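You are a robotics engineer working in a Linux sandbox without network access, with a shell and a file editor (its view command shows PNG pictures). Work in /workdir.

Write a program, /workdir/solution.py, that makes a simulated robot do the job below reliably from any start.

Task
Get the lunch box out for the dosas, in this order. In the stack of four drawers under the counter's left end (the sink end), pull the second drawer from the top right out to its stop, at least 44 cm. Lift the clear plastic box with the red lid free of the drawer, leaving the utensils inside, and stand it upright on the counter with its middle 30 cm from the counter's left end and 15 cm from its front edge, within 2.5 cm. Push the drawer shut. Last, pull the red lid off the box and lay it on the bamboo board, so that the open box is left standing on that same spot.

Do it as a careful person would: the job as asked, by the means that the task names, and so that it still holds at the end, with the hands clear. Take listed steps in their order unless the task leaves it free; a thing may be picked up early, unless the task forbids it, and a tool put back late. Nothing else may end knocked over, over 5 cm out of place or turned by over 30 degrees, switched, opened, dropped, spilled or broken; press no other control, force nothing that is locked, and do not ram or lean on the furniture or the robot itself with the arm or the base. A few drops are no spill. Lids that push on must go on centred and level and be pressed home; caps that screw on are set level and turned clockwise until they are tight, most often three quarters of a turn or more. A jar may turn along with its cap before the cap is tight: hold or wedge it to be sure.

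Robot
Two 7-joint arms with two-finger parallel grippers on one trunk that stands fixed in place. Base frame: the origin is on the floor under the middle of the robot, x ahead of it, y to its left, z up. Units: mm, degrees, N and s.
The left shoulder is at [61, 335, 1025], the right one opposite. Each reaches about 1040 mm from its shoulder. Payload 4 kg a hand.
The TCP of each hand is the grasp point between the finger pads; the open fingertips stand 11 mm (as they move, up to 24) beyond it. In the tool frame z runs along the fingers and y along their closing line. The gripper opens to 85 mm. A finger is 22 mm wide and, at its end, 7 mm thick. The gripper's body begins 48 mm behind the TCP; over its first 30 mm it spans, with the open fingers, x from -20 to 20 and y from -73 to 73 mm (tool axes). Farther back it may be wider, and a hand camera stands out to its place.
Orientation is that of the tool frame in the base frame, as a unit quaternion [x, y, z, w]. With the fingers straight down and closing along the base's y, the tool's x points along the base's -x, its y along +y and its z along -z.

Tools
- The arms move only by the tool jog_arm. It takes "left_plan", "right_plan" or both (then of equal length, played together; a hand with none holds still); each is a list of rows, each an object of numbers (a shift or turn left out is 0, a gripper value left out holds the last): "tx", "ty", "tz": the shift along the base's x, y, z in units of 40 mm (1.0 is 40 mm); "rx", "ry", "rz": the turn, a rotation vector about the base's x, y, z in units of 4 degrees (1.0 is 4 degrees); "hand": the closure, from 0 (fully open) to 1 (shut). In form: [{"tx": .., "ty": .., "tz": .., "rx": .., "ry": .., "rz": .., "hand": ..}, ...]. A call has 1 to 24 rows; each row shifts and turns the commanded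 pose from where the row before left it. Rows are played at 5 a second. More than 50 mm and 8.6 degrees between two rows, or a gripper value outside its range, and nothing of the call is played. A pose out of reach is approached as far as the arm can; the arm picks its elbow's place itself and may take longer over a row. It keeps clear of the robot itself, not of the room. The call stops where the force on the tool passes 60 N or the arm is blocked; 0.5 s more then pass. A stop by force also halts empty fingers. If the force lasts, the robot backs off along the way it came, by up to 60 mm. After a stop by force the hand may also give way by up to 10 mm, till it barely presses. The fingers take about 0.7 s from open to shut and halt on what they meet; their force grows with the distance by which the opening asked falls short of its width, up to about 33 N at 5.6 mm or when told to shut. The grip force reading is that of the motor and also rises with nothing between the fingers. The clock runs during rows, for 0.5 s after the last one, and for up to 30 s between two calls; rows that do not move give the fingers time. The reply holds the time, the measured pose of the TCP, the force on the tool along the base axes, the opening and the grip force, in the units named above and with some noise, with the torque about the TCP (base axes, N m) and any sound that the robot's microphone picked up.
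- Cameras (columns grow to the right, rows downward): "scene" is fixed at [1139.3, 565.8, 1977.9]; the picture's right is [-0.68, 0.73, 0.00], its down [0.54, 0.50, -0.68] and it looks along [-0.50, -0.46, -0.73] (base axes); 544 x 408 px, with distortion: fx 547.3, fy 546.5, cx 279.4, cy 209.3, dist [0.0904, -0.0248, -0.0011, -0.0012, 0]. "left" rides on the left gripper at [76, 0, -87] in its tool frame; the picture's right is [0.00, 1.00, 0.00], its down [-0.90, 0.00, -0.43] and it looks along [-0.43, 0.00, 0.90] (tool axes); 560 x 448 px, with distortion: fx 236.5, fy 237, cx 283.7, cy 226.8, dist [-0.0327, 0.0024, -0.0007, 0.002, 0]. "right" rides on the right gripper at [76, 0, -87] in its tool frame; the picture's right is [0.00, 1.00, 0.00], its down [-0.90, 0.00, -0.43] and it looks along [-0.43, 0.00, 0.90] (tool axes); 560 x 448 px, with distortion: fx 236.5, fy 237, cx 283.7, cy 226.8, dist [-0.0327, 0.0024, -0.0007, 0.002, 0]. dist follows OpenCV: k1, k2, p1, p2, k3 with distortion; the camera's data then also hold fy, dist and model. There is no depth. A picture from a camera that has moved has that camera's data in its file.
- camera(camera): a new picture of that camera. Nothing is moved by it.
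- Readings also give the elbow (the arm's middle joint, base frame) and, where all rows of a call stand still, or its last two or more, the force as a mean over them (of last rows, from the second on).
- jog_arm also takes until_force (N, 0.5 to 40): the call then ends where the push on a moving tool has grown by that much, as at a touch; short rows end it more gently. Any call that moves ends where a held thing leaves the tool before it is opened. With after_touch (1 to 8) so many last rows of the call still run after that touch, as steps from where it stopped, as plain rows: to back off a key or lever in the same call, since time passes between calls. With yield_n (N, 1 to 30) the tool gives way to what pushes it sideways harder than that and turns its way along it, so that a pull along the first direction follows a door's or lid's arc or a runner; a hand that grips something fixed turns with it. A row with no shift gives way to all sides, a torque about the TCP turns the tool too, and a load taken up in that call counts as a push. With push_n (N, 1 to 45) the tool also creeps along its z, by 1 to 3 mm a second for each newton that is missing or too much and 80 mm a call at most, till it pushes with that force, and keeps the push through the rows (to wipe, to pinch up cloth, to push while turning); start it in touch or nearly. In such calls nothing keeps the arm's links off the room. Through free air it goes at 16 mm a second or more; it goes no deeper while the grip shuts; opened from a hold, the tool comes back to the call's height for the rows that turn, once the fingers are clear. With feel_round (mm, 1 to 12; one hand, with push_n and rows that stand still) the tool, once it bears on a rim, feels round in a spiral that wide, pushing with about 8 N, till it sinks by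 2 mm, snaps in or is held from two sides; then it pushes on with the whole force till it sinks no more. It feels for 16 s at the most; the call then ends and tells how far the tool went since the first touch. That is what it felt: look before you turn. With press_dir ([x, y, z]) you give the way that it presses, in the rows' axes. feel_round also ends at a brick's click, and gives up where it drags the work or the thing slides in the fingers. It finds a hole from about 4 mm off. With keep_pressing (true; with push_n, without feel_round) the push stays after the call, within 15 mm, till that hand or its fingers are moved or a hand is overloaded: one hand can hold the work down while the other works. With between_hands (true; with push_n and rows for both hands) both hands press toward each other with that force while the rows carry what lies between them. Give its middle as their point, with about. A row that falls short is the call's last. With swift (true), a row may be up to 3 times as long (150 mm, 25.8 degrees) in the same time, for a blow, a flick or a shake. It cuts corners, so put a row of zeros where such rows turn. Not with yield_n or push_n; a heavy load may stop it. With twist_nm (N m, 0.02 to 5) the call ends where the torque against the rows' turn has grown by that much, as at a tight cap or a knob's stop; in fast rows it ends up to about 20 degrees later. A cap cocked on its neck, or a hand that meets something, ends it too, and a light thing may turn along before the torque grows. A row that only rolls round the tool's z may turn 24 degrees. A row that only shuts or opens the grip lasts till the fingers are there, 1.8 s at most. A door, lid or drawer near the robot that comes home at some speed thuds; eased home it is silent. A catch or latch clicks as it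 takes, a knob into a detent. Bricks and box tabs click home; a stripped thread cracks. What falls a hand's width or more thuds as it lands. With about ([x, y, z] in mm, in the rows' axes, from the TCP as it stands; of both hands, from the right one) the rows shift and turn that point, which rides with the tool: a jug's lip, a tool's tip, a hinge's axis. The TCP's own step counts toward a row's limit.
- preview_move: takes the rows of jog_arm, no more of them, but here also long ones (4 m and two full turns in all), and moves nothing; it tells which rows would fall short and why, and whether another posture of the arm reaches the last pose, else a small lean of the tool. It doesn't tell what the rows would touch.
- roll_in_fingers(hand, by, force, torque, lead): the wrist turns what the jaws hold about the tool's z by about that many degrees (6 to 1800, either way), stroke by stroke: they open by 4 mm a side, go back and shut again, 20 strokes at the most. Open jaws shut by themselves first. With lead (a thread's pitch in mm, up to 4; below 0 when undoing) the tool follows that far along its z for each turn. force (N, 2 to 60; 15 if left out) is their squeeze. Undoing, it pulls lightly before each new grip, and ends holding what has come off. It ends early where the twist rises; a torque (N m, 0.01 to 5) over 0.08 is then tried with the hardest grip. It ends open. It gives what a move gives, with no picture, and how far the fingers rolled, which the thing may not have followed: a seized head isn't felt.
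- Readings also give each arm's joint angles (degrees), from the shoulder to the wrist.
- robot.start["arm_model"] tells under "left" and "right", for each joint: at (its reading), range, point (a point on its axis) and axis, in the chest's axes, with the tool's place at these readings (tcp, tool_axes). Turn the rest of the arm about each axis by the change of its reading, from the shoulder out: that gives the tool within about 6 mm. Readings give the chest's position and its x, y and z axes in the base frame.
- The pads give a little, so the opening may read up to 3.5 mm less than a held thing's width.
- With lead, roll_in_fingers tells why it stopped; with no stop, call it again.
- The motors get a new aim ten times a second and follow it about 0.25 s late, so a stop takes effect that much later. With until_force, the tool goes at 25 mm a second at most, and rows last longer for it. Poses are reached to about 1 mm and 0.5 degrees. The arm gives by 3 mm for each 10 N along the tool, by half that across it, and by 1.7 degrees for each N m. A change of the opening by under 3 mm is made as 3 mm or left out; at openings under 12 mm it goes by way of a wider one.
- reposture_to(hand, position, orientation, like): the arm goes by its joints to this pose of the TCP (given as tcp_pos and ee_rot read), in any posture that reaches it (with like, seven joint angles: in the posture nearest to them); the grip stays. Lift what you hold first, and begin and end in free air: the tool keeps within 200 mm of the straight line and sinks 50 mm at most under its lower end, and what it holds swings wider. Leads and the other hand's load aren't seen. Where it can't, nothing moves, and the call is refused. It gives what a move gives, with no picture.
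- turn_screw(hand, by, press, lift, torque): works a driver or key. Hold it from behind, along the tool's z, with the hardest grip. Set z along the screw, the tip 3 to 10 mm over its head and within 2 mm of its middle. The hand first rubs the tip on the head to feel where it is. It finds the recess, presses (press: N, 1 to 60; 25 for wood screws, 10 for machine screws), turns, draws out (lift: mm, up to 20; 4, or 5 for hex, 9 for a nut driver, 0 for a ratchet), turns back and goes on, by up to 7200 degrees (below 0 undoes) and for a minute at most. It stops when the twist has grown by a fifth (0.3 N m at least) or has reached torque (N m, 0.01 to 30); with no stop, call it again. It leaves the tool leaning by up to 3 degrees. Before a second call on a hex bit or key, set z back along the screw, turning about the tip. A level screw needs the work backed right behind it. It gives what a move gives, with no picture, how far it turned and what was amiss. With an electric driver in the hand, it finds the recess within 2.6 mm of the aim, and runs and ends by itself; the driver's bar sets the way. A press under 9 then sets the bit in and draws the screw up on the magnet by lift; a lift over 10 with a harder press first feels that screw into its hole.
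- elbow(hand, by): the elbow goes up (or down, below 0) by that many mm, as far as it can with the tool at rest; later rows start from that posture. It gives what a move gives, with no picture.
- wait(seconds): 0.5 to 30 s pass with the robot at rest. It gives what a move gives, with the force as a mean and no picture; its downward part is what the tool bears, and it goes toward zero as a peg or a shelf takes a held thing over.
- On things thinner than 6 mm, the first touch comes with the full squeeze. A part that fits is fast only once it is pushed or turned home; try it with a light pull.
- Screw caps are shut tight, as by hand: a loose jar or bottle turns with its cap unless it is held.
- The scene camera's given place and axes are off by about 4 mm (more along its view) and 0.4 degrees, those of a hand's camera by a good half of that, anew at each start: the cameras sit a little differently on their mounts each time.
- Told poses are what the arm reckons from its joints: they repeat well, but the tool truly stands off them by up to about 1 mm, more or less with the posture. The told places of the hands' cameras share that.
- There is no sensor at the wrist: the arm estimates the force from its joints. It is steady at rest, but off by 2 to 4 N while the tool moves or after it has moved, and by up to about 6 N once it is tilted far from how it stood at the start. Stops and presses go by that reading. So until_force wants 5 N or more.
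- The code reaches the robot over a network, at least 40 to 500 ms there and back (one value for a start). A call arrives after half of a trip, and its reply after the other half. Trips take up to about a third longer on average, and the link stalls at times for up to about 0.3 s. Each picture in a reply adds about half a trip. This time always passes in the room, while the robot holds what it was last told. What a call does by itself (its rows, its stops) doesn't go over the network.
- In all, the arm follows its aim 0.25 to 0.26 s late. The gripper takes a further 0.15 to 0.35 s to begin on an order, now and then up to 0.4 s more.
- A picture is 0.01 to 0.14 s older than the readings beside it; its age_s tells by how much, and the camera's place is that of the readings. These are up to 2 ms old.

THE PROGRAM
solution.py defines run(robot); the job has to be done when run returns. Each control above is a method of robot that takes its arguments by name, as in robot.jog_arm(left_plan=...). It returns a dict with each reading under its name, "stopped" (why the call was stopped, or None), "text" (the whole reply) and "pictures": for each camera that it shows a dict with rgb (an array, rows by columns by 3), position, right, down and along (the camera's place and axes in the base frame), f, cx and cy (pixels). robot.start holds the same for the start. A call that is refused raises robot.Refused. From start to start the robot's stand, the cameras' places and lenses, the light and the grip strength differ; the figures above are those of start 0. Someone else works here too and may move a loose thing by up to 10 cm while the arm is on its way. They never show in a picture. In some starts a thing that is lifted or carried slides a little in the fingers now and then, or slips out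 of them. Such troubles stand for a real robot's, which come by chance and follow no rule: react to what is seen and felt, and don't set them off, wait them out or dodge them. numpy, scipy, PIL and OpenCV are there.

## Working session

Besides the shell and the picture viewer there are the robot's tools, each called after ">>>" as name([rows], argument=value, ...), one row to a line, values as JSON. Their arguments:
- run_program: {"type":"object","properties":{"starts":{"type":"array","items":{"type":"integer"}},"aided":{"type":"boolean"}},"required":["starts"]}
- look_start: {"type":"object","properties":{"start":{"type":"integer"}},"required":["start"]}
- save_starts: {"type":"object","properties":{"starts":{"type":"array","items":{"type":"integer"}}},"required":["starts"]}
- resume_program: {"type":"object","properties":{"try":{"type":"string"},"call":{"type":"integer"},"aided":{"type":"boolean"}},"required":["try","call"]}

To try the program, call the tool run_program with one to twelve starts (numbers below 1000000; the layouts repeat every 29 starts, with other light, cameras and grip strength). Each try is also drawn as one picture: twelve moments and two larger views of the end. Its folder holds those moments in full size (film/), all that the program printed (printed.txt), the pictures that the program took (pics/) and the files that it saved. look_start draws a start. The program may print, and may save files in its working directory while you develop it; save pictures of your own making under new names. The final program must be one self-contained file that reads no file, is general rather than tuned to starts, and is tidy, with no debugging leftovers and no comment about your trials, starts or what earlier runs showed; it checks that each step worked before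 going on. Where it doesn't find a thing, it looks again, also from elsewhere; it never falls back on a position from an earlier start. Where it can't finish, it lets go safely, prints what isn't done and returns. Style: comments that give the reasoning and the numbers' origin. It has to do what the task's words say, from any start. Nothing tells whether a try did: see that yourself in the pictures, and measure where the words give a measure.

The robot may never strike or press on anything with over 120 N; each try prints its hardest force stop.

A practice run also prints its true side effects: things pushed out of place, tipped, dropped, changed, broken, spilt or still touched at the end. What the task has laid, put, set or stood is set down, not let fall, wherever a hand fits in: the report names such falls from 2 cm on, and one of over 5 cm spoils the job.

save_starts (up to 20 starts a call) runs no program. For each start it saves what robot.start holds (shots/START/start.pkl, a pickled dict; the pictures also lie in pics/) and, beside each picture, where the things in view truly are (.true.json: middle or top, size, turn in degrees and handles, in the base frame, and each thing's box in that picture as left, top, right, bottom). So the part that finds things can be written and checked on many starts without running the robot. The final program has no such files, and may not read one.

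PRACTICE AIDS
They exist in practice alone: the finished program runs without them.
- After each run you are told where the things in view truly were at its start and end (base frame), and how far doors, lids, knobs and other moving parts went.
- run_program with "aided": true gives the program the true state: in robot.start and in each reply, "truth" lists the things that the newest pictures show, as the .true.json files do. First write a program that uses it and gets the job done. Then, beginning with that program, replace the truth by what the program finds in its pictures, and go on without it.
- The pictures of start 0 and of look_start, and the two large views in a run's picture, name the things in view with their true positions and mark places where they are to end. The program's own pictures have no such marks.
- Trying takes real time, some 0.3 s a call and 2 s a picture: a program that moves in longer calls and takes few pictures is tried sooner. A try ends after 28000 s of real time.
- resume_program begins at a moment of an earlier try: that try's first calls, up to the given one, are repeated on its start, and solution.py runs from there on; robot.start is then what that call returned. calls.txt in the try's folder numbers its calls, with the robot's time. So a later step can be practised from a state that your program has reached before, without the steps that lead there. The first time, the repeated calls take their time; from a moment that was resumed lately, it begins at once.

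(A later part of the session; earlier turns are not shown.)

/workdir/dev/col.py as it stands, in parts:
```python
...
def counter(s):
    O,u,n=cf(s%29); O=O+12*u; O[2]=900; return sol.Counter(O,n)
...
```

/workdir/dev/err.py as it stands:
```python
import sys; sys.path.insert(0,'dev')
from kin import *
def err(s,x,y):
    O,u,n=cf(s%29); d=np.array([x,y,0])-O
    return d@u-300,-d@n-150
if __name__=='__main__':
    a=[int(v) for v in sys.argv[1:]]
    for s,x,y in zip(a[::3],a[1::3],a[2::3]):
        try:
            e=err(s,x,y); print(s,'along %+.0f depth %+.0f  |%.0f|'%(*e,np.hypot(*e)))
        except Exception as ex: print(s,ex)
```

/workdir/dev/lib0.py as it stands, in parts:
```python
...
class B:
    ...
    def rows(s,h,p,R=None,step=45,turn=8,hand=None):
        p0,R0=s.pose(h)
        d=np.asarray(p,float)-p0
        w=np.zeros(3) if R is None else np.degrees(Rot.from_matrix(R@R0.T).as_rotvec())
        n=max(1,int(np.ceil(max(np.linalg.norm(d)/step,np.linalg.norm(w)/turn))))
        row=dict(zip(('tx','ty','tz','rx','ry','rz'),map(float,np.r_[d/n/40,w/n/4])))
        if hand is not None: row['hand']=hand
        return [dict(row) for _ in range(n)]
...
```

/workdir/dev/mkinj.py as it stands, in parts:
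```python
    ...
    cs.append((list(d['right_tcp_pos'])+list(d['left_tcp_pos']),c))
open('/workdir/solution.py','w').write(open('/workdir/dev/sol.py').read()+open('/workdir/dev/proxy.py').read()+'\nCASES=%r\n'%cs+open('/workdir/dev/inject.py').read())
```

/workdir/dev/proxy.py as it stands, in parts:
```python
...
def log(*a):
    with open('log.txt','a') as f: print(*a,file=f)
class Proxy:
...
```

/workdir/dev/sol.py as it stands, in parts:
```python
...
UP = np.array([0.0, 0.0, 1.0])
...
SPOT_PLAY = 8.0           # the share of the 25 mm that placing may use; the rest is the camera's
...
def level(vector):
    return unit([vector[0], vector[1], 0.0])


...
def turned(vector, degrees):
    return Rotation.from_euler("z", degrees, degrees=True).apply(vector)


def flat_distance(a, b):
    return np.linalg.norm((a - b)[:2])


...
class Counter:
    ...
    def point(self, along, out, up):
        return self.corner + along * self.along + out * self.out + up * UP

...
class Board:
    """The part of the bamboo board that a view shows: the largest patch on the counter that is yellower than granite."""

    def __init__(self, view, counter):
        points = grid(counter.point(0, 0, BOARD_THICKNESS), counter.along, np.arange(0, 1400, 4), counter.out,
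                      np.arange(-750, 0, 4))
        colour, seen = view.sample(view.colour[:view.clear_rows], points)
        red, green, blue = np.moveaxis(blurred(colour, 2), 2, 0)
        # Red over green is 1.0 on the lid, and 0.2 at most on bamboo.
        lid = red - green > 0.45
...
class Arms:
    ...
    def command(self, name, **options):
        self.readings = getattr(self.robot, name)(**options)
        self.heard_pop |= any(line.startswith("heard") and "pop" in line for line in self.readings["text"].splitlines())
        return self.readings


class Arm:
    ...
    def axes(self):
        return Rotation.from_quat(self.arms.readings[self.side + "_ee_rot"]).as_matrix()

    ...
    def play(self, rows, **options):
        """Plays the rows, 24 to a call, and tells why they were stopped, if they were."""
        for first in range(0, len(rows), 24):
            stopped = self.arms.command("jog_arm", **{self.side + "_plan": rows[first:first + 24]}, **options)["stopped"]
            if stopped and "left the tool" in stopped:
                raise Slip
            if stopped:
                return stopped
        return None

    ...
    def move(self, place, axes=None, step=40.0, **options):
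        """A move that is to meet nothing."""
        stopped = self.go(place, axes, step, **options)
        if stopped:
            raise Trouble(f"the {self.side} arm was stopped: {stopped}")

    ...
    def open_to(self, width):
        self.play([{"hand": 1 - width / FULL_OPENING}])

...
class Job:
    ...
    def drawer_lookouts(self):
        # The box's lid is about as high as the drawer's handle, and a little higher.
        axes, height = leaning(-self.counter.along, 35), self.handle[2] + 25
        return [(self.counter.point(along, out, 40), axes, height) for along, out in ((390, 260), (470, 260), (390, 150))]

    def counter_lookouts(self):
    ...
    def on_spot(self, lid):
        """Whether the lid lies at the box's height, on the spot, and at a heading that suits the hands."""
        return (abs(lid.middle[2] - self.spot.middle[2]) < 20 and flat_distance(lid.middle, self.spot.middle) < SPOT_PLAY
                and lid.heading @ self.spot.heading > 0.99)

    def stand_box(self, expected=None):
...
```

```bash
cd /workdir; python3 - <<'E'
p='dev/sol.py'; s=open(p).read()
def rep(a,b):
    global s
    assert s.count(a)==1,a
    s=s.replace(a,b)
rep('"""The part of the bamboo board that a view shows: the largest patch on the counter that is yellower than granite."""',
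    '"""What a view shows of the bamboo board: the largest patch on the counter that is yellower than granite."""')
rep('''            stopped = self.arms.command("jog_arm", **{self.side + "_plan": rows[first:first + 24]}, **options)["stopped"]
''','''            plan = {self.side + "_plan": rows[first:first + 24]}
            stopped = self.arms.command("jog_arm", **plan, **options)["stopped"]
''')
rep('''        return [(self.counter.point(along, out, 40), axes, height) for along, out in ((390, 260), (470, 260), (390, 150))]
''','''        places = ((390, 260, 40), (470, 260, 40), (390, 150, 40))
        return [(self.counter.point(*place), axes, height) for place in places]
''')
rep('''        return (abs(lid.middle[2] - self.spot.middle[2]) < 20 and flat_distance(lid.middle, self.spot.middle) < SPOT_PLAY
                and lid.heading @ self.spot.heading > 0.99)
''','''        spot = self.spot
        return (abs(lid.middle[2] - spot.middle[2]) < 20 and flat_distance(lid.middle, spot.middle) < SPOT_PLAY
                and lid.heading @ spot.heading > 0.99)
''')
open(p,'w').write(s)
compile(s,p,'exec')
print([i+1 for i,l in enumerate(s.splitlines()) if len(l)>120])
E
cp dev/sol.py solution.py; diff dev/sol_v4.py solution.py; grep -nE "open\(|pickle|truth|log\(" solution.py
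```

```text
[]
365c365
<     """The part of the bamboo board that a view shows: the largest patch on the counter that is yellower than granite."""
---
>     """What a view shows of the bamboo board: the largest patch on the counter that is yellower than granite."""
444c444,445
<             stopped = self.arms.command("jog_arm", **{self.side + "_plan": rows[first:first + 24]}, **options)["stopped"]
---
>             plan = {self.side + "_plan": rows[first:first + 24]}
>             stopped = self.arms.command("jog_arm", **plan, **options)["stopped"]
657c658,659
<         return [(self.counter.point(along, out, 40), axes, height) for along, out in ((390, 260), (470, 260), (390, 150))]
---
>         places = ((390, 260, 40), (470, 260, 40), (390, 150, 40))
>         return [(self.counter.point(*place), axes, height) for place in places]
707,708c709,711
<         return (abs(lid.middle[2] - self.spot.middle[2]) < 20 and flat_distance(lid.middle, self.spot.middle) < SPOT_PLAY
<                 and lid.heading @ self.spot.heading > 0.99)
---
>         spot = self.spot
>         return (abs(lid.middle[2] - spot.middle[2]) < 20 and flat_distance(lid.middle, spot.middle) < SPOT_PLAY
>                 and lid.heading @ spot.heading > 0.99)
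160:        self.colour = np.log(self.rgb + 6)
```

>>> run_program(starts=[512,513,514,515,516,517,518,519,520,521,522,523])

```text
start 512: the program ran to its end; ended at 174 s after 94 calls; force stops 0; side effects: none; picture: runs/041_start512/film.png
truly, at the start (base frame, mm): second left drawer unit drawer middle [892.0, -211.0, 636.0], slid to 0.0 (shut 0.0, open 475.0); counter front strip top [244.0, -586.0, 900.0], turned -141.0 degrees
truly, at the end (base frame, mm): second left drawer unit drawer middle [892.0, -211.0, 636.0], slid to 0.0 (shut 0.0, open 475.0); food box middle [810.0, -165.0, 930.0], turned 163.0 degrees; counter front strip top [244.0, -586.0, 900.0], turned -141.0 degrees; lid middle [660.0, -624.0, 936.0], turned 154.0 degrees; water jug middle [894.0, -373.0, 972.0], turned 59.0 degrees; bamboo board middle [661.0, -634.0, 909.0], turned -141.0 degrees; top left drawer unit drawer middle [892.0, -211.0, 780.0], slid to 0.0 (shut 0.0, open 475.0)
truly, parts that move: second left drawer unit drawer slides from 0 (shut) to 475 (open) mm: 0 at the start, 0 to 475 on the way, 0 at the end; kitchen scale tare button slides from 0 (shut) to 2 (open) mm: -0 at the start, -0 to -0 on the way, -0 at the end; top left drawer unit drawer slides from 0 (shut) to 475 (open) mm: 0 at the start, 0 to 0 on the way, 0 at the end; third left drawer unit drawer slides from 0 (shut) to 475 (open) mm: 0 at the start, 0 to 0 on the way, 0 at the end; left pan cupboard door turns from 0 (shut) to 108 (open) degrees: 0 at the start, 0 to 0 on the way, 0 at the end
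Done: the open box stands on its spot, the drawer is shut and the lid lies on the board.

start 513: the program ran to its end; ended at 176 s after 93 calls; force stops 0; side effects: none; picture: runs/041_start513/film.png
truly, at the start (base frame, mm): second left drawer unit drawer middle [807.0, -286.0, 636.0], slid to 0.0 (shut 0.0, open 475.0); counter front strip top [155.0, -654.0, 900.0], turned -142.0 degrees
truly, at the end (base frame, mm): second left drawer unit drawer middle [807.0, -286.0, 636.0], slid to -0.0 (shut 0.0, open 475.0); food box middle [725.0, -238.0, 930.0], turned 159.0 degrees; counter front strip top [155.0, -654.0, 900.0], turned -142.0 degrees; water jug middle [807.0, -448.0, 972.0], turned 58.0 degrees; lid middle [564.0, -709.0, 936.0], turned 144.0 degrees; bamboo board middle [572.0, -706.0, 909.0], turned -142.0 degrees; top left drawer unit drawer middle [807.0, -286.0, 780.0], slid to 0.0 (shut 0.0, open 475.0)
truly, parts that move: second left drawer unit drawer slides from 0 (shut) to 475 (open) mm: 0 at the start, 0 to 475 on the way, -0 at the end; kitchen scale tare button slides from 0 (shut) to 2 (open) mm: -0 at the start, -0 to -0 on the way, -0 at the end; top left drawer unit drawer slides from 0 (shut) to 475 (open) mm: 0 at the start, 0 to 0 on the way, 0 at the end; third left drawer unit drawer slides from 0 (shut) to 475 (open) mm: 0 at the start, 0 to 0 on the way, 0 at the end; left pan cupboard door turns from 0 (shut) to 108 (open) degrees: 0 at the start, 0 to 0 on the way, 0 at the end
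Done: the open box stands on its spot, the drawer is shut and the lid lies on the board.

start 514: the program ran to its end; ended at 211 s after 117 calls; force stops 0; side effects: none; picture: runs/041_start514/film.png
truly, at the start (base frame, mm): second left drawer unit drawer middle [837.0, -158.0, 636.0], slid to 0.0 (shut 0.0, open 475.0); counter front strip top [231.0, -598.0, 900.0], turned -135.0 degrees
truly, at the end (base frame, mm): second left drawer unit drawer middle [837.0, -158.0, 636.0], slid to 0.0 (shut 0.0, open 475.0); food box middle [748.0, -129.0, 930.0], turned 168.0 degrees; counter front strip top [231.0, -598.0, 900.0], turned -135.0 degrees; lid middle [644.0, -601.0, 936.0], turned 156.0 degrees; water jug middle [855.0, -319.0, 972.0], turned 65.0 degrees; bamboo board middle [651.0, -602.0, 909.0], turned -135.0 degrees; top left drawer unit drawer middle [837.0, -158.0, 780.0], slid to 0.0 (shut 0.0, open 475.0)
truly, parts that move: second left drawer unit drawer slides from 0 (shut) to 475 (open) mm: 0 at the start, 0 to 475 on the way, 0 at the end; kitchen scale tare button slides from 0 (shut) to 2 (open) mm: -0 at the start, -0 to -0 on the way, -0 at the end; top left drawer unit drawer slides from 0 (shut) to 475 (open) mm: 0 at the start, 0 to 0 on the way, 0 at the end; third left drawer unit drawer slides from 0 (shut) to 475 (open) mm: 0 at the start, 0 to 0 on the way, 0 at the end; left pan cupboard door turns from 0 (shut) to 108 (open) degrees: 0 at the start, 0 to 0 on the way, 0 at the end; dial turns from 0 (shut) to 355 (open) degrees: 0 at the start, 0 to 0 on the way, 0 at the end
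The lid slipped from the fingers; looking for it.
Done: the open box stands on its spot, the drawer is shut and the lid lies on the board.

start 515: the program ran to its end; ended at 197 s after 100 calls; force stops 0; side effects: none; picture: runs/041_start515/film.png
truly, at the start (base frame, mm): second left drawer unit drawer middle [908.0, -177.0, 636.0], slid to 0.0 (shut 0.0, open 475.0); counter front strip top [286.0, -594.0, 900.0], turned -138.0 degrees
truly, at the end (base frame, mm): second left drawer unit drawer middle [908.0, -177.0, 636.0], slid to 0.0 (shut 0.0, open 475.0); food box middle [770.0, -137.0, 930.0], turned 142.0 degrees; counter front strip top [286.0, -594.0, 900.0], turned -138.0 degrees; lid middle [706.0, -606.0, 936.0], turned 157.0 degrees; water jug middle [920.0, -339.0, 972.0], turned 62.0 degrees; bamboo board middle [706.0, -614.0, 909.0], turned -138.0 degrees; top left drawer unit drawer middle [908.0, -177.0, 780.0], slid to 0.0 (shut 0.0, open 475.0)
truly, parts that move: second left drawer unit drawer slides from 0 (shut) to 475 (open) mm: 0 at the start, 0 to 475 on the way, 0 at the end; kitchen scale tare button slides from 0 (shut) to 2 (open) mm: -0 at the start, -0 to -0 on the way, -0 at the end; top left drawer unit drawer slides from 0 (shut) to 475 (open) mm: 0 at the start, 0 to 0 on the way, 0 at the end; third left drawer unit drawer slides from 0 (shut) to 475 (open) mm: 0 at the start, 0 to 0 on the way, 0 at the end; left pan cupboard door turns from 0 (shut) to 108 (open) degrees: 0 at the start, 0 to 0 on the way, 0 at the end
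Done: the open box stands on its spot, the drawer is shut and the lid lies on the board.

start 516: the program ran to its end; ended at 180 s after 93 calls; force stops 0; side effects: none; picture: runs/041_start516/film.png
truly, at the start (base frame, mm): second left drawer unit drawer middle [824.0, -171.0, 636.0], slid to 0.0 (shut 0.0, open 475.0); counter front strip top [214.0, -603.0, 900.0], turned -136.0 degrees
truly, at the end (base frame, mm): second left drawer unit drawer middle [824.0, -171.0, 636.0], slid to 0.0 (shut 0.0, open 475.0); food box middle [737.0, -132.0, 930.0], turned 167.0 degrees; counter front strip top [214.0, -603.0, 900.0], turned -136.0 degrees; water jug middle [841.0, -332.0, 972.0], turned 64.0 degrees; lid middle [633.0, -609.0, 936.0], turned 154.0 degrees; bamboo board middle [634.0, -612.0, 909.0], turned -136.0 degrees; top left drawer unit drawer middle [824.0, -171.0, 780.0], slid to 0.0 (shut 0.0, open 475.0)
truly, parts that move: second left drawer unit drawer slides from 0 (shut) to 475 (open) mm: 0 at the start, 0 to 475 on the way, 0 at the end; kitchen scale tare button slides from 0 (shut) to 2 (open) mm: -0 at the start, -0 to -0 on the way, -0 at the end; top left drawer unit drawer slides from 0 (shut) to 475 (open) mm: 0 at the start, 0 to 0 on the way, 0 at the end; third left drawer unit drawer slides from 0 (shut) to 475 (open) mm: 0 at the start, 0 to 0 on the way, 0 at the end; left pan cupboard door turns from 0 (shut) to 108 (open) degrees: 0 at the start, 0 to 0 on the way, 0 at the end
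Done: the open box stands on its spot, the drawer is shut and the lid lies on the board.

start 517: the program ran to its end; ended at 180 s after 93 calls; force stops 0; side effects: none; picture: runs/041_start517/film.png
truly, at the start (base frame, mm): second left drawer unit drawer middle [838.0, -247.0, 636.0], slid to 0.0 (shut 0.0, open 475.0)
truly, at the end (base frame, mm): second left drawer unit drawer middle [838.0, -247.0, 636.0], slid to -0.0 (shut 0.0, open 475.0); food box middle [756.0, -193.0, 930.0], turned 162.0 degrees; counter front strip top [190.0, -621.0, 900.0], turned -141.0 degrees; water jug middle [839.0, -409.0, 972.0], turned 59.0 degrees; lid middle [612.0, -663.0, 936.0], turned 149.0 degrees; bamboo board middle [607.0, -669.0, 909.0], turned -141.0 degrees; top left drawer unit drawer middle [838.0, -247.0, 780.0], slid to 0.0 (shut 0.0, open 475.0)
truly, parts that move: second left drawer unit drawer slides from 0 (shut) to 475 (open) mm: 0 at the start, 0 to 475 on the way, -0 at the end; kitchen scale tare button slides from 0 (shut) to 2 (open) mm: -0 at the start, -0 to -0 on the way, -0 at the end; top left drawer unit drawer slides from 0 (shut) to 475 (open) mm: 0 at the start, 0 to 0 on the way, 0 at the end; third left drawer unit drawer slides from 0 (shut) to 475 (open) mm: 0 at the start, 0 to 0 on the way, 0 at the end; left pan cupboard door turns from 0 (shut) to 108 (open) degrees: 0 at the start, 0 to 0 on the way, 0 at the end; dial turns from 0 (shut) to 355 (open) degrees: 0 at the start, 0 to 0 on the way, 0 at the end
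Done: the open box stands on its spot, the drawer is shut and the lid lies on the board.

start 518: the program ran to its end; ended at 197 s after 93 calls; force stops 0; side effects: none; picture: runs/041_start518/film.png
truly, at the start (base frame, mm): second left drawer unit drawer middle [842.0, -56.0, 636.0], slid to 0.0 (shut 0.0, open 475.0); counter front strip top [286.0, -557.0, 900.0], turned -129.0 degrees
truly, at the end (base frame, mm): second left drawer unit drawer middle [842.0, -56.0, 636.0], slid to 0.0 (shut 0.0, open 475.0); food box middle [746.0, -24.0, 930.0], turned 173.0 degrees; counter front strip top [286.0, -557.0, 900.0], turned -129.0 degrees; lid middle [703.0, -504.0, 936.0], turned 165.0 degrees; water jug middle [877.0, -214.0, 972.0], turned 71.0 degrees; bamboo board middle [704.0, -517.0, 909.0], turned -129.0 degrees; top left drawer unit drawer middle [842.0, -56.0, 780.0], slid to 0.0 (shut 0.0, open 475.0)
truly, parts that move: second left drawer unit drawer slides from 0 (shut) to 475 (open) mm: 0 at the start, 0 to 475 on the way, 0 at the end; kitchen scale tare button slides from 0 (shut) to 2 (open) mm: -0 at the start, -0 to -0 on the way, -0 at the end; top left drawer unit drawer slides from 0 (shut) to 475 (open) mm: 0 at the start, 0 to 0 on the way, 0 at the end; third left drawer unit drawer slides from 0 (shut) to 475 (open) mm: 0 at the start, 0 to 0 on the way, 0 at the end; left pan cupboard door turns from 0 (shut) to 108 (open) degrees: 0 at the start, 0 to 0 on the way, 0 at the end
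Done: the open box stands on its spot, the drawer is shut and the lid lies on the board.

start 519: the program ran to its end; ended at 158 s after 94 calls; force stops 0; side effects: none; picture: runs/041_start519/film.png
truly, at the start (base frame, mm): second left drawer unit drawer middle [842.0, -7.0, 636.0], slid to 0.0 (shut 0.0, open 475.0); counter front strip top [295.0, -519.0, 900.0], turned -128.0 degrees
truly, at the end (base frame, mm): second left drawer unit drawer middle [842.0, -7.0, 636.0], slid to -0.0 (shut 0.0, open 475.0); food box middle [748.0, 26.0, 930.0], turned 177.0 degrees; counter front strip top [295.0, -519.0, 900.0], turned -128.0 degrees; lid middle [711.0, -461.0, 936.0], turned 169.0 degrees; water jug middle [880.0, -165.0, 972.0], turned 72.0 degrees; bamboo board middle [713.0, -471.0, 909.0], turned -128.0 degrees; top left drawer unit drawer middle [842.0, -7.0, 780.0], slid to 0.0 (shut 0.0, open 475.0)
truly, parts that move: second left drawer unit drawer slides from 0 (shut) to 475 (open) mm: 0 at the start, 0 to 469.1 on the way, -0 at the end; kitchen scale tare button slides from 0 (shut) to 2 (open) mm: -0 at the start, -0 to -0 on the way, -0 at the end; top left drawer unit drawer slides from 0 (shut) to 475 (open) mm: 0 at the start, 0 to 0 on the way, 0 at the end; third left drawer unit drawer slides from 0 (shut) to 475 (open) mm: 0 at the start, 0 to 0 on the way, 0 at the end; left pan cupboard door turns from 0 (shut) to 108 (open) degrees: 0 at the start, 0 to 0 on the way, 0 at the end; dial turns from 0 (shut) to 355 (open) degrees: 0 at the start, 0 to 0 on the way, 0 at the end
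Done: the open box stands on its spot, the drawer is shut and the lid lies on the board.

start 520: the program ran to its end; ended at 257 s after 137 calls; force stops 0; side effects: none; picture: runs/041_start520/film.png
truly, at the start (base frame, mm): second left drawer unit drawer middle [855.0, -143.0, 636.0], slid to 0.0 (shut 0.0, open 475.0)
truly, at the end (base frame, mm): second left drawer unit drawer middle [855.0, -143.0, 636.0], slid to 0.0 (shut 0.0, open 475.0); food box middle [766.0, -114.0, 930.0], turned 167.0 degrees; counter front strip top [301.0, -645.0, 900.0], turned -129.0 degrees; water jug middle [891.0, -301.0, 972.0], turned 71.0 degrees; lid middle [724.0, -601.0, 936.0], turned 156.0 degrees; bamboo board middle [719.0, -604.0, 909.0], turned -129.0 degrees; top left drawer unit drawer middle [855.0, -143.0, 780.0], slid to 0.0 (shut 0.0, open 475.0)
truly, parts that move: second left drawer unit drawer slides from 0 (shut) to 475 (open) mm: 0 at the start, 0 to 475 on the way, 0 at the end; kitchen scale tare button slides from 0 (shut) to 2 (open) mm: -0 at the start, -0 to -0 on the way, -0 at the end; top left drawer unit drawer slides from 0 (shut) to 475 (open) mm: 0 at the start, 0 to 0 on the way, 0 at the end; third left drawer unit drawer slides from 0 (shut) to 475 (open) mm: 0 at the start, 0 to 0 on the way, 0 at the end; left pan cupboard door turns from 0 (shut) to 108 (open) degrees: 0 at the start, 0 to 0 on the way, 0 at the end; blender speed dial turns from 0 (shut) to 120 (open) degrees: 0 at the start, 0 to 0 on the way, 0 at the end
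The lid slipped from the fingers; looking for it.
The lid slipped from the fingers; looking for it.
Done: the open box stands on its spot, the drawer is shut and the lid lies on the board.

start 521: the program ran to its end; ended at 162 s after 93 calls; force stops 0; side effects: none; picture: runs/041_start521/film.png
truly, at the start (base frame, mm): second left drawer unit drawer middle [845.0, -170.0, 636.0], slid to 0.0 (shut 0.0, open 475.0); counter front strip top [240.0, -610.0, 900.0], turned -135.0 degrees
truly, at the end (base frame, mm): second left drawer unit drawer middle [845.0, -170.0, 636.0], slid to 0.4 (shut 0.0, open 475.0); food box middle [754.0, -130.0, 930.0], turned 166.0 degrees; counter front strip top [240.0, -610.0, 900.0], turned -135.0 degrees; lid middle [659.0, -607.0, 936.0], turned 155.0 degrees; water jug middle [864.0, -331.0, 972.0], turned 65.0 degrees; bamboo board middle [660.0, -614.0, 909.0], turned -135.0 degrees; top left drawer unit drawer middle [845.0, -170.0, 780.0], slid to 0.0 (shut 0.0, open 475.0)
truly, parts that move: second left drawer unit drawer slides from 0 (shut) to 475 (open) mm: 0 at the start, 0 to 475 on the way, 0.4 at the end; kitchen scale tare button slides from 0 (shut) to 2 (open) mm: -0 at the start, -0 to -0 on the way, -0 at the end; top left drawer unit drawer slides from 0 (shut) to 475 (open) mm: 0 at the start, 0 to 0 on the way, 0 at the end; third left drawer unit drawer slides from 0 (shut) to 475 (open) mm: 0 at the start, 0 to 0 on the way, 0 at the end; left pan cupboard door turns from 0 (shut) to 108 (open) degrees: 0 at the start, 0 to 0 on the way, 0 at the end; dial turns from 0 (shut) to 355 (open) degrees: 0 at the start, 0 to 0 on the way, 0 at the end
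Done: the open box stands on its spot, the drawer is shut and the lid lies on the board.

start 522: the program ran to its end; ended at 157 s after 93 calls; force stops 0; side effects: none; picture: runs/041_start522/film.png
truly, at the start (base frame, mm): second left drawer unit drawer middle [829.0, -261.0, 636.0], slid to 0.0 (shut 0.0, open 475.0); counter front strip top [178.0, -631.0, 900.0], turned -142.0 degrees
truly, at the end (base frame, mm): second left drawer unit drawer middle [829.0, -261.0, 636.0], slid to 0.0 (shut 0.0, open 475.0); food box middle [743.0, -213.0, 930.0], turned 161.0 degrees; counter front strip top [178.0, -631.0, 900.0], turned -142.0 degrees; water jug middle [829.0, -423.0, 972.0], turned 58.0 degrees; lid middle [588.0, -681.0, 936.0], turned 147.0 degrees; bamboo board middle [595.0, -682.0, 909.0], turned -142.0 degrees; top left drawer unit drawer middle [829.0, -261.0, 780.0], slid to 0.0 (shut 0.0, open 475.0)
truly, parts that move: second left drawer unit drawer slides from 0 (shut) to 475 (open) mm: 0 at the start, 0 to 475 on the way, 0 at the end; kitchen scale tare button slides from 0 (shut) to 2 (open) mm: -0 at the start, -0 to -0 on the way, -0 at the end; top left drawer unit drawer slides from 0 (shut) to 475 (open) mm: 0 at the start, 0 to 0 on the way, 0 at the end; third left drawer unit drawer slides from 0 (shut) to 475 (open) mm: 0 at the start, 0 to 0 on the way, 0 at the end; left pan cupboard door turns from 0 (shut) to 108 (open) degrees: 0 at the start, 0 to 0 on the way, 0 at the end
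Done: the open box stands on its spot, the drawer is shut and the lid lies on the board.

start 523: the program ran to its end; ended at 170 s after 93 calls; force stops 0; side effects: none; picture: runs/041_start523/film.png
truly, at the start (base frame, mm): second left drawer unit drawer middle [813.0, -142.0, 636.0], slid to 0.0 (shut 0.0, open 475.0); counter front strip top [201.0, -574.0, 900.0], turned -136.0 degrees
truly, at the end (base frame, mm): second left drawer unit drawer middle [813.0, -142.0, 636.0], slid to 0.0 (shut 0.0, open 475.0); food box middle [720.0, -101.0, 930.0], turned 168.0 degrees; counter front strip top [201.0, -574.0, 900.0], turned -136.0 degrees; lid middle [622.0, -575.0, 936.0], turned 156.0 degrees; water jug middle [829.0, -303.0, 972.0], turned 64.0 degrees; bamboo board middle [621.0, -583.0, 909.0], turned -136.0 degrees; top left drawer unit drawer middle [813.0, -142.0, 780.0], slid to 0.0 (shut 0.0, open 475.0)
truly, parts that move: second left drawer unit drawer slides from 0 (shut) to 475 (open) mm: 0 at the start, 0 to 475 on the way, 0 at the end; kitchen scale tare button slides from 0 (shut) to 2 (open) mm: -0 at the start, -0 to -0 on the way, -0 at the end; top left drawer unit drawer slides from 0 (shut) to 475 (open) mm: 0 at the start, 0 to 0 on the way, 0 at the end; third left drawer unit drawer slides from 0 (shut) to 475 (open) mm: 0 at the start, 0 to 0 on the way, 0 at the end; left pan cupboard door turns from 0 (shut) to 108 (open) degrees: 0 at the start, 0 to 0 on the way, 0 at the end
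Done: the open box stands on its spot, the drawer is shut and the lid lies on the board.
```

```bash
cd /workdir; python3 dev/err.py 512 810 -165 513 725 -238 514 748 -129 515 770 -137 516 737 -132 517 756 -193 518 746 -24 519 748 26 520 766 -114 521 754 -130 522 743 -213 523 720 -101; for s in 514 515 520; do echo == $s; tail -n +60 runs/041_start$s/calls.txt | awk '{printf "%s:%s%s ", $1,$2,substr($4,1,1)}'; echo; ls runs/041_start$s/pics | grep png | tr '\n' ' '; echo; done
```

```text
512 along +5 depth +5  |7|
513 along +5 depth +5  |7|
514 along +13 depth +9  |16|
515 along +45 depth -30  |54|
516 along +6 depth +4  |7|
517 along +0 depth -0  |0|
518 along +6 depth -2  |6|
519 along +2 depth -2  |3|
520 along +4 depth +5  |6|
521 along +7 depth +0  |7|
522 along +8 depth +2  |8|
523 along +8 depth -1  |8|
== 514
60:113.3j 61:114.1j 62:116.4j 63:116.5c 64:117.9j 65:118.0c 66:119.1j 67:123.4j 68:124.2j 69:125.7j 70:127.4j 71:128.8j 72:132.6j 73:134.6j 74:136.8j 75:139.8j 76:141.1j 77:143.3j 78:144.4j 79:146.4j 80:148.0j 81:151.6j 82:154.2j 83:154.5c 84:157.4j 85:158.9j 86:160.5j 87:163.9j 88:164.1c 89:166.3j 90:166.4c 91:168.6j 92:168.7c 93:170.2j 94:173.2j 95:173.3c 96:176.6j 97:176.7c 98:178.3j 99:178.4c 100:179.6j 101:184.0j 102:184.8j 103:186.0j 104:188.2j 105:192.2j 106:195.8j 107:195.9c 108:198.6j 109:202.3j 110:203.5j 111:204.5j 112:205.3j 113:206.9j 114:207.1c 115:208.6j 116:210.8j 117:210.9c 
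000_left.png 000_right.png 000_scene.png 006_right.png 008_right.png 010_right.png 016_left.png 018_left.png 035_right.png 038_right.png 040_right.png 058_right.png 066_left.png 069_left.png 072_right.png 080_right.png 082_right.png 104_right.png 110_right.png 113_right.png 115_right.png 118_right.png 121_right.png 123_right.png 133_right.png 141_right.png 144_right.png 
== 515
60:119.9c 61:121.7j 62:123.9j 63:126.3r 64:126.5c 65:128.2j 66:131.4j 67:134.7j 68:135.7j 69:138.6j 70:138.9c 71:141.2j 72:141.4c 73:142.6j 74:145.9j 75:147.7j 76:149.3j 77:151.6j 78:153.0j 79:156.3j 80:158.2j 81:160.8j 82:163.2j 83:164.5j 84:166.9j 85:169.1j 86:172.0j 87:173.9j 88:176.9j 89:179.9j 90:180.2c 91:183.1j 92:186.1j 93:187.7j 94:188.9j 95:189.8j 96:191.9j 97:192.2c 98:193.7j 99:196.9j 100:197.1c 
000_left.png 000_right.png 000_scene.png 006_right.png 008_right.png 010_right.png 013_right.png 016_right.png 018_right.png 024_left.png 026_left.png 044_right.png 046_right.png 048_right.png 067_right.png 075_left.png 077_left.png 082_right.png 090_right.png 092_right.png 114_right.png 122_right.png 125_right.png 
== 520
60:118.8j 61:121.8j 62:122.8j 63:124.9j 64:125.1c 65:126.6j 66:126.8c 67:128.1j 68:130.9j 69:131.8j 70:133.3j 71:134.8j 72:136.3j 73:139.8j 74:141.6j 75:143.9j 76:146.3j 77:148.3j 78:150.7j 79:152.4j 80:154.5j 81:156.3j 82:160.0j 83:163.4j 84:163.7c 85:166.5j 86:168.1j 87:170.0j 88:174.3j 89:174.5c 90:178.3j 91:178.5c 92:180.8j 93:182.9j 94:183.1c 95:185.4j 96:185.7c 97:187.4j 98:187.7c 99:188.8j 100:191.8j 101:192.7j 102:194.4j 103:196.7j 104:199.8j 105:202.5j 106:204.0j 107:205.2j 108:208.5j 109:208.7c 110:211.4j 111:211.7c 112:213.4j 113:215.8j 114:216.0c 115:218.8j 116:219.0c 117:221.5j 118:221.7c 119:223.8j 120:227.4j 121:228.4j 122:229.9j 123:233.0j 124:235.2j 125:238.0j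 126:238.2c 127:241.0j 128:243.3j 129:244.8j 130:245.9j 131:246.9j 132:249.1j 133:249.4c 134:251.1j 135:253.5j 136:256.7r 137:256.9c 
000_left.png 000_right.png 000_scene.png 006_right.png 008_right.png 010_right.png 016_left.png 018_left.png 035_right.png 038_right.png 040_right.png 058_right.png 066_left.png 068_left.png 074_right.png 081_right.png 083_right.png 105_right.png 111_right.png 114_right.png 117_right.png 119_right.png 121_right.png 134_right.png 137_right.png 140_right.png 142_right.png 144_right.png 154_right.png 161_right.png 166_right.png 
```

View /workdir/runs/041_start515/film.png

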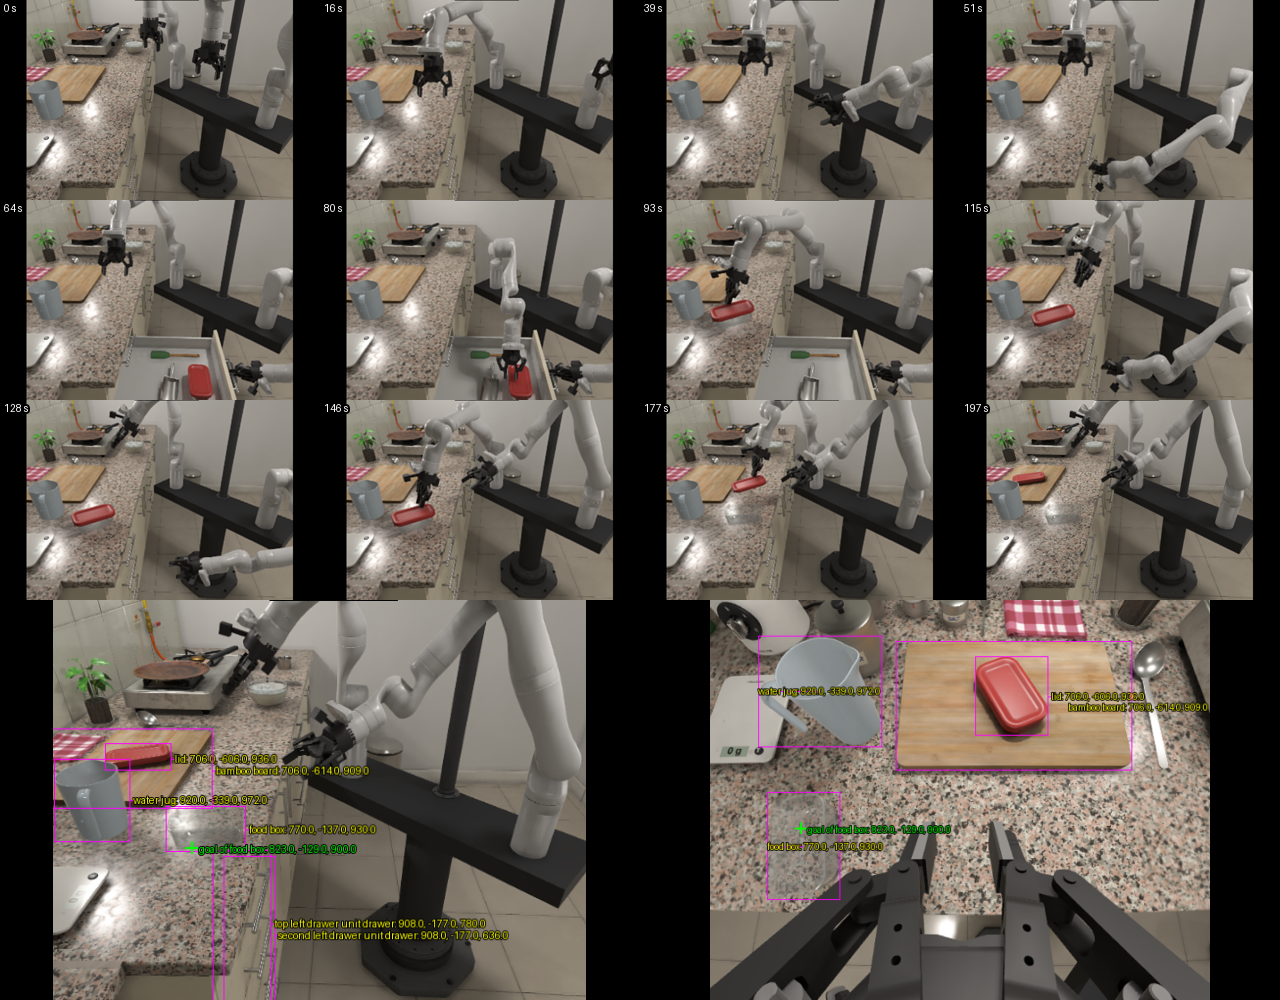

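```bash
cd /workdir; cat > dev/r515.py <<'E'

def run(robot):
    DEV=Proxy(robot); job=Job(DEV); L,R=job.left,job.right
    r=robot.start
    for h in('left','right'): log(h,r[h+'_tcp_pos'],r[h+'_ee_rot'],r[h+'_ft_force'],r[h+'_gripper_width'],r[h+'_joint angles'])
    log(r['text'][:300])
    def shot():
        DEV.camera(camera='scene'); DEV.camera(camera='left')
    shot()
    heading=level(L.axes[:,2])
    L.open_to(85); shot()
    for i in range(3):
        L.move(L.place+(-65*heading+8*UP)/3,step=10); shot()
E
cat dev/sol.py dev/proxy.py dev/r515.py > solution.py
```

```text
(no output)
```

>>> resume_program(try="041_start515", call=84, aided=true)

```text
start 515: the program ran to its end; ended at 178 s after 14 calls; force stops 0; side effects: tiffin box/cap is still touched; picture: runs/042_start515/film.png
truly, at the start (base frame, mm): second left drawer unit drawer middle [908.0, -177.0, 636.0], slid to 0.0 (shut 0.0, open 475.0); counter front strip top [286.0, -594.0, 900.0], turned -138.0 degrees
truly, at the end (base frame, mm): second left drawer unit drawer middle [908.0, -177.0, 636.0], slid to 0.0 (shut 0.0, open 475.0); food box middle [813.0, -130.0, 930.0], turned 164.0 degrees; counter front strip top [286.0, -594.0, 900.0], turned -138.0 degrees; lid middle [818.0, -130.0, 988.0], turned 165.0 degrees; water jug middle [920.0, -339.0, 972.0], turned 62.0 degrees; top left drawer unit drawer middle [908.0, -177.0, 780.0], slid to 0.0 (shut 0.0, open 475.0); kitchen scale tare button middle [1005.0, -172.0, 919.0], slid to -0.0 (shut 0.0, open 2.0); kitchen scale middle [1103.0, -198.0, 909.0], turned -138.0 degrees; flour tin lid middle [1041.0, -479.0, 1006.0], turned -138.0 degrees; flour tin middle [1041.0, -479.0, 950.0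], turned -138.0 degrees
truly, parts that move: second left drawer unit drawer slides from 0 (shut) to 475 (open) mm: 0 at the start, 0 to 475 on the way, 0 at the end; kitchen scale tare button slides from 0 (shut) to 2 (open) mm: -0 at the start, -0 to -0 on the way, -0 at the end; top left drawer unit drawer slides from 0 (shut) to 475 (open) mm: 0 at the start, 0 to 0 on the way, 0 at the end; third left drawer unit drawer slides from 0 (shut) to 475 (open) mm: 0 at the start, 0 to 0 on the way, 0 at the end; left pan cupboard door turns from 0 (shut) to 108 (open) degrees: 0 at the start, 0 to 0 on the way, 0 at the end
```

```bash
cd /workdir; cp dev/sol.py solution.py; cut -c1-220 runs/042_start515/log.txt; ls runs/042_start515/pics/*.png; ls runs/041_start515/film; cat dev/mont.py
```

```text
left [770.2, -119.3, 922.8] [0.816, -0.113, 0.561, 0.079] [-3.6, 0.0, 4.5] 77.5 [45.9, 56.3, 10.1, 79.8, -45.8, -27.4, 24.8]
right [765.0, -160.6, 1024.7] [0.972, -0.131, 0.191, 0.028] [7.5, 0.6, -1.6] 12.0 [14.1, 48.6, -14.1, 41.2, 25.0, 74.0, -40.6]
time: 166.9
left_tcp_pos: [770.2, -119.3, 922.8]
left_ee_rot: [0.816, -0.113, 0.561, 0.079]
left_ft_force: [-3.6, 0.0, 4.5]
left_mean force: [-4.71, 0.61, 8.78]
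left_torque: [-0.56, -0.58, -0.02]
left_gripper_width: 77.5
left_grip_force: 37.7
left_joint angles: [45.9, 56.3, 10.1, 79.8, -45.8, -27.4,
1 camera scene shot:942 [('food box', [820.0, -133.0, 933.0], 165.0, 3, None), ('lid', [820.0, -132.0, 986.0], 164.0, 8, None)]
2 camera left shot:942 [('food box', [820.0, -133.0, 933.0], 165.0, 3, None), ('lid', [820.0, -132.0, 986.0], 164.0, 8, None)]
3 t170 open_to:479 L [769.8, -118.5, 922.7] F [-0.6, 0.0, -1.1] w 85.2 q [46, 56, 10, 80, -45, -28, 24] 
4 camera scene shot:942 [('food box', [813.0, -130.0, 930.0], 164.0, 0, None), ('lid', [818.0, -130.0, 988.0], 165.0, 8, None)]
5 camera left shot:942 [('food box', [813.0, -130.0, 930.0], 164.0, 0, None), ('lid', [818.0, -130.0, 988.0], 165.0, 8, None)]
6 t172  L [750.5, -110.5, 918.0] F [2.3, 1.7, 1.2] w 85.2 q [47, 55, 10, 84, -45, -29, 24] 
7 camera scene shot:942 [('food box', [813.0, -130.0, 930.0], 164.0, 0, None), ('lid', [818.0, -130.0, 988.0], 165.0, 8, None)]
8 camera left shot:942 [('food box', [813.0, -130.0, 930.0], 164.0, 0, None), ('lid', [818.0, -130.0, 988.0], 165.0, 8, None)]
9 t175  L [729.7, -105.1, 919.3] F [1.7, -0.8, 0.0] w 85.2 q [47, 53, 9, 89, -44, -32, 22] 
10 camera scene shot:942 [('food box', [813.0, -130.0, 930.0], 164.0, 0, None), ('lid', [818.0, -130.0, 988.0], 165.0, 8, None)]
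11 camera left shot:942 [('food box', [813.0, -130.0, 930.0], 164.0, 0, None), ('lid', [818.0, -130.0, 988.0], 165.0, 8, None)]
12 t177  L [709.1, -98.3, 922.3] F [1.3, 1.1, -2.0] w 85.2 q [48, 51, 8, 93, -43, -35, 20] 
13 camera scene shot:942 [('food box', [813.0, -130.0, 930.0], 164.0, 0, None), ('lid', [818.0, -130.0, 988.0], 165.0, 8, None)]
14 camera left shot:942 [('food box', [813.0, -130.0, 930.0], 164.0, 0, None), ('lid', [818.0, -130.0, 988.0], 165.0, 8, None)]
runs/042_start515/pics/109_scene.png
runs/042_start515/pics/110_left.png
runs/042_start515/pics/112_scene.png
runs/042_start515/pics/113_left.png
runs/042_start515/pics/115_scene.png
runs/042_start515/pics/116_left.png
runs/042_start515/pics/118_scene.png
runs/042_start515/pics/119_left.png
runs/042_start515/pics/121_scene.png
runs/042_start515/pics/122_left.png
00_0s.png
01_16s.png
02_39s.png
03_51s.png
04_64s.png
05_80s.png
06_93s.png
07_115s.png
08_128s.png
09_146s.png
10_177s.png
11_197s.png
import sys,glob
from PIL import Image, ImageDraw
# mont.py out cols scale files...
out,cols,sc=sys.argv[1],int(sys.argv[2]),float(sys.argv[3]); fs=sys.argv[4:]
W,H=int(560*sc),int(448*sc)
M=Image.new('RGB',(W*cols,H*((len(fs)+cols-1)//cols)))
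for i,f in enumerate(fs):
    im=Image.open(f).convert('RGB'); k=min(W/im.width,H/im.height)
    im=im.resize((int(im.width*k),int(im.height*k)),Image.LANCZOS)
    ImageDraw.Draw(im).text((3,3),f.replace('runs/','').replace('pics/',''),fill=(255,255,0))
    M.paste(im,(W*(i%cols),H*(i//cols)))
M.save(out)
```

```bash
cd /workdir; python3 dev/mont.py /tmp/m.png 2 1.1 runs/042_start515/pics/{110,113,116,122}_left.png
```

```text
(no output)
```

View /tmp/m.png

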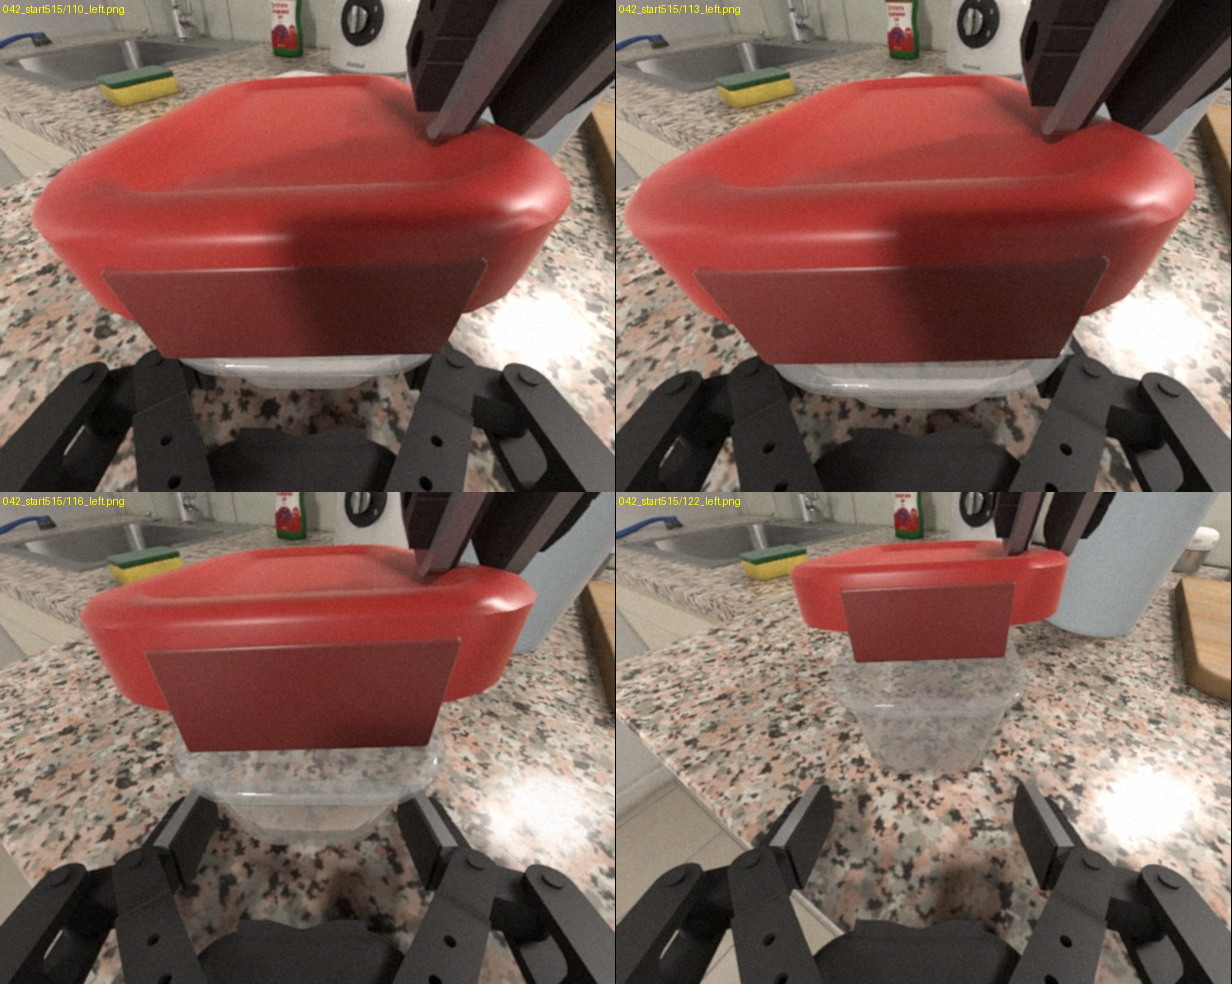

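```bash
cd /workdir; cat > dev/r515.py <<'E'

def run(robot):
    DEV=Proxy(robot); job=Job(DEV); L,R=job.left,job.right
    DEV.camera(camera='left')
    # same direction as the first carry leg, in pieces
    for i in range(4):
        R.move(R.place+np.array([-15,-13,0.]),turned(np.eye(3),-1).T@R.axes,step=25); DEV.camera(camera='left')
E
cat dev/sol.py dev/proxy.py dev/r515.py > solution.py; python3 dev/mont.py /tmp/m.png 3 0.75 runs/041_start514/pics/{104,110}_right.png $(ls runs/041_start516/pics/*_right.png | tail -3 | head -1) runs/041_start520/pics/{105,111,134}_right.png
```

```text
(no output)
```

>>> resume_program(try="041_start515", call=87, aided=true)

```text
start 515: the program ran to its end; ended at 181 s after 9 calls; force stops 0; side effects: tiffin box/cap is still touched; picture: runs/043_start515/film.png
truly, at the start (base frame, mm): second left drawer unit drawer middle [908.0, -177.0, 636.0], slid to 0.0 (shut 0.0, open 475.0); counter front strip top [286.0, -594.0, 900.0], turned -138.0 degrees
truly, at the end (base frame, mm): second left drawer unit drawer middle [908.0, -177.0, 636.0], slid to 0.0 (shut 0.0, open 475.0); food box middle [799.0, -133.0, 930.0], turned 159.0 degrees; counter front strip top [286.0, -594.0, 900.0], turned -138.0 degrees; lid middle [761.0, -185.0, 989.0], turned 161.0 degrees; water jug middle [920.0, -339.0, 972.0], turned 62.0 degrees; top left drawer unit drawer middle [908.0, -177.0, 780.0], slid to 0.0 (shut 0.0, open 475.0); kitchen scale tare button middle [1005.0, -172.0, 919.0], slid to -0.0 (shut 0.0, open 2.0); kitchen scale middle [1103.0, -198.0, 909.0], turned -138.0 degrees; bamboo board middle [706.0, -614.0, 909.0], turned -138.0 degrees; flour tin middle [1041.0, -479.0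, 950.0], turned -138.0 degrees
truly, parts that move: second left drawer unit drawer slides from 0 (shut) to 475 (open) mm: 0 at the start, 0 to 0 on the way, 0 at the end; top left drawer unit drawer slides from 0 (shut) to 475 (open) mm: 0 at the start, 0 to 0 on the way, 0 at the end; kitchen scale tare button slides from 0 (shut) to 2 (open) mm: -0 at the start, -0 to -0 on the way, -0 at the end
```

View /tmp/m.png

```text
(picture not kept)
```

```bash
cd /workdir; cp dev/sol.py solution.py; cut -c1-170 runs/043_start515/log.txt
```

```text
1 camera left  [('food box', [815.0, -130.0, 930.0], 165.0, 0, None), ('lid', [818.0, -130.0, 988.0], 165.0, 8, None)]
2 t176  R [749.2, -171.7, 1026.6] F [1.6, 1.3, 4.0] w 12.0 q [13, 45, -14, 48, 25, 71, -42] 
3 camera left  [('food box', [806.0, -133.0, 930.0], 161.0, 0, None), ('lid', [804.0, -145.0, 989.0], 164.0, 6, None)]
4 t178  R [733.1, -185.3, 1026.1] F [1.5, 0.6, 2.8] w 12.0 q [12, 42, -14, 53, 24, 69, -43] 
5 camera left  [('food box', [799.0, -133.0, 930.0], 159.0, 0, None), ('lid', [789.0, -158.0, 989.0], 163.0, 6, None), ('bamboo board', [706.0, -614.0, 909.0], -138.0, 0,
6 t179  R [718.1, -197.3, 1025.5] F [0.7, 2.0, 1.0] w 12.0 q [10, 40, -14, 58, 24, 67, -44] 
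7 camera left  [('food box', [799.0, -133.0, 930.0], 159.0, 0, None), ('lid', [774.0, -172.0, 989.0], 162.0, 6, None), ('bamboo board', [706.0, -614.0, 909.0], -138.0, 0,
8 t180  R [703.4, -210.5, 1026.1] F [1.5, 0.8, -0.3] w 12.0 q [10, 37, -14, 63, 24, 65, -46] 
9 camera left  [('food box', [799.0, -133.0, 930.0], 159.0, 0, None), ('lid', [761.0, -185.0, 989.0], 161.0, 6, None), ('bamboo board', [706.0, -614.0, 909.0], -138.0, 0,
```

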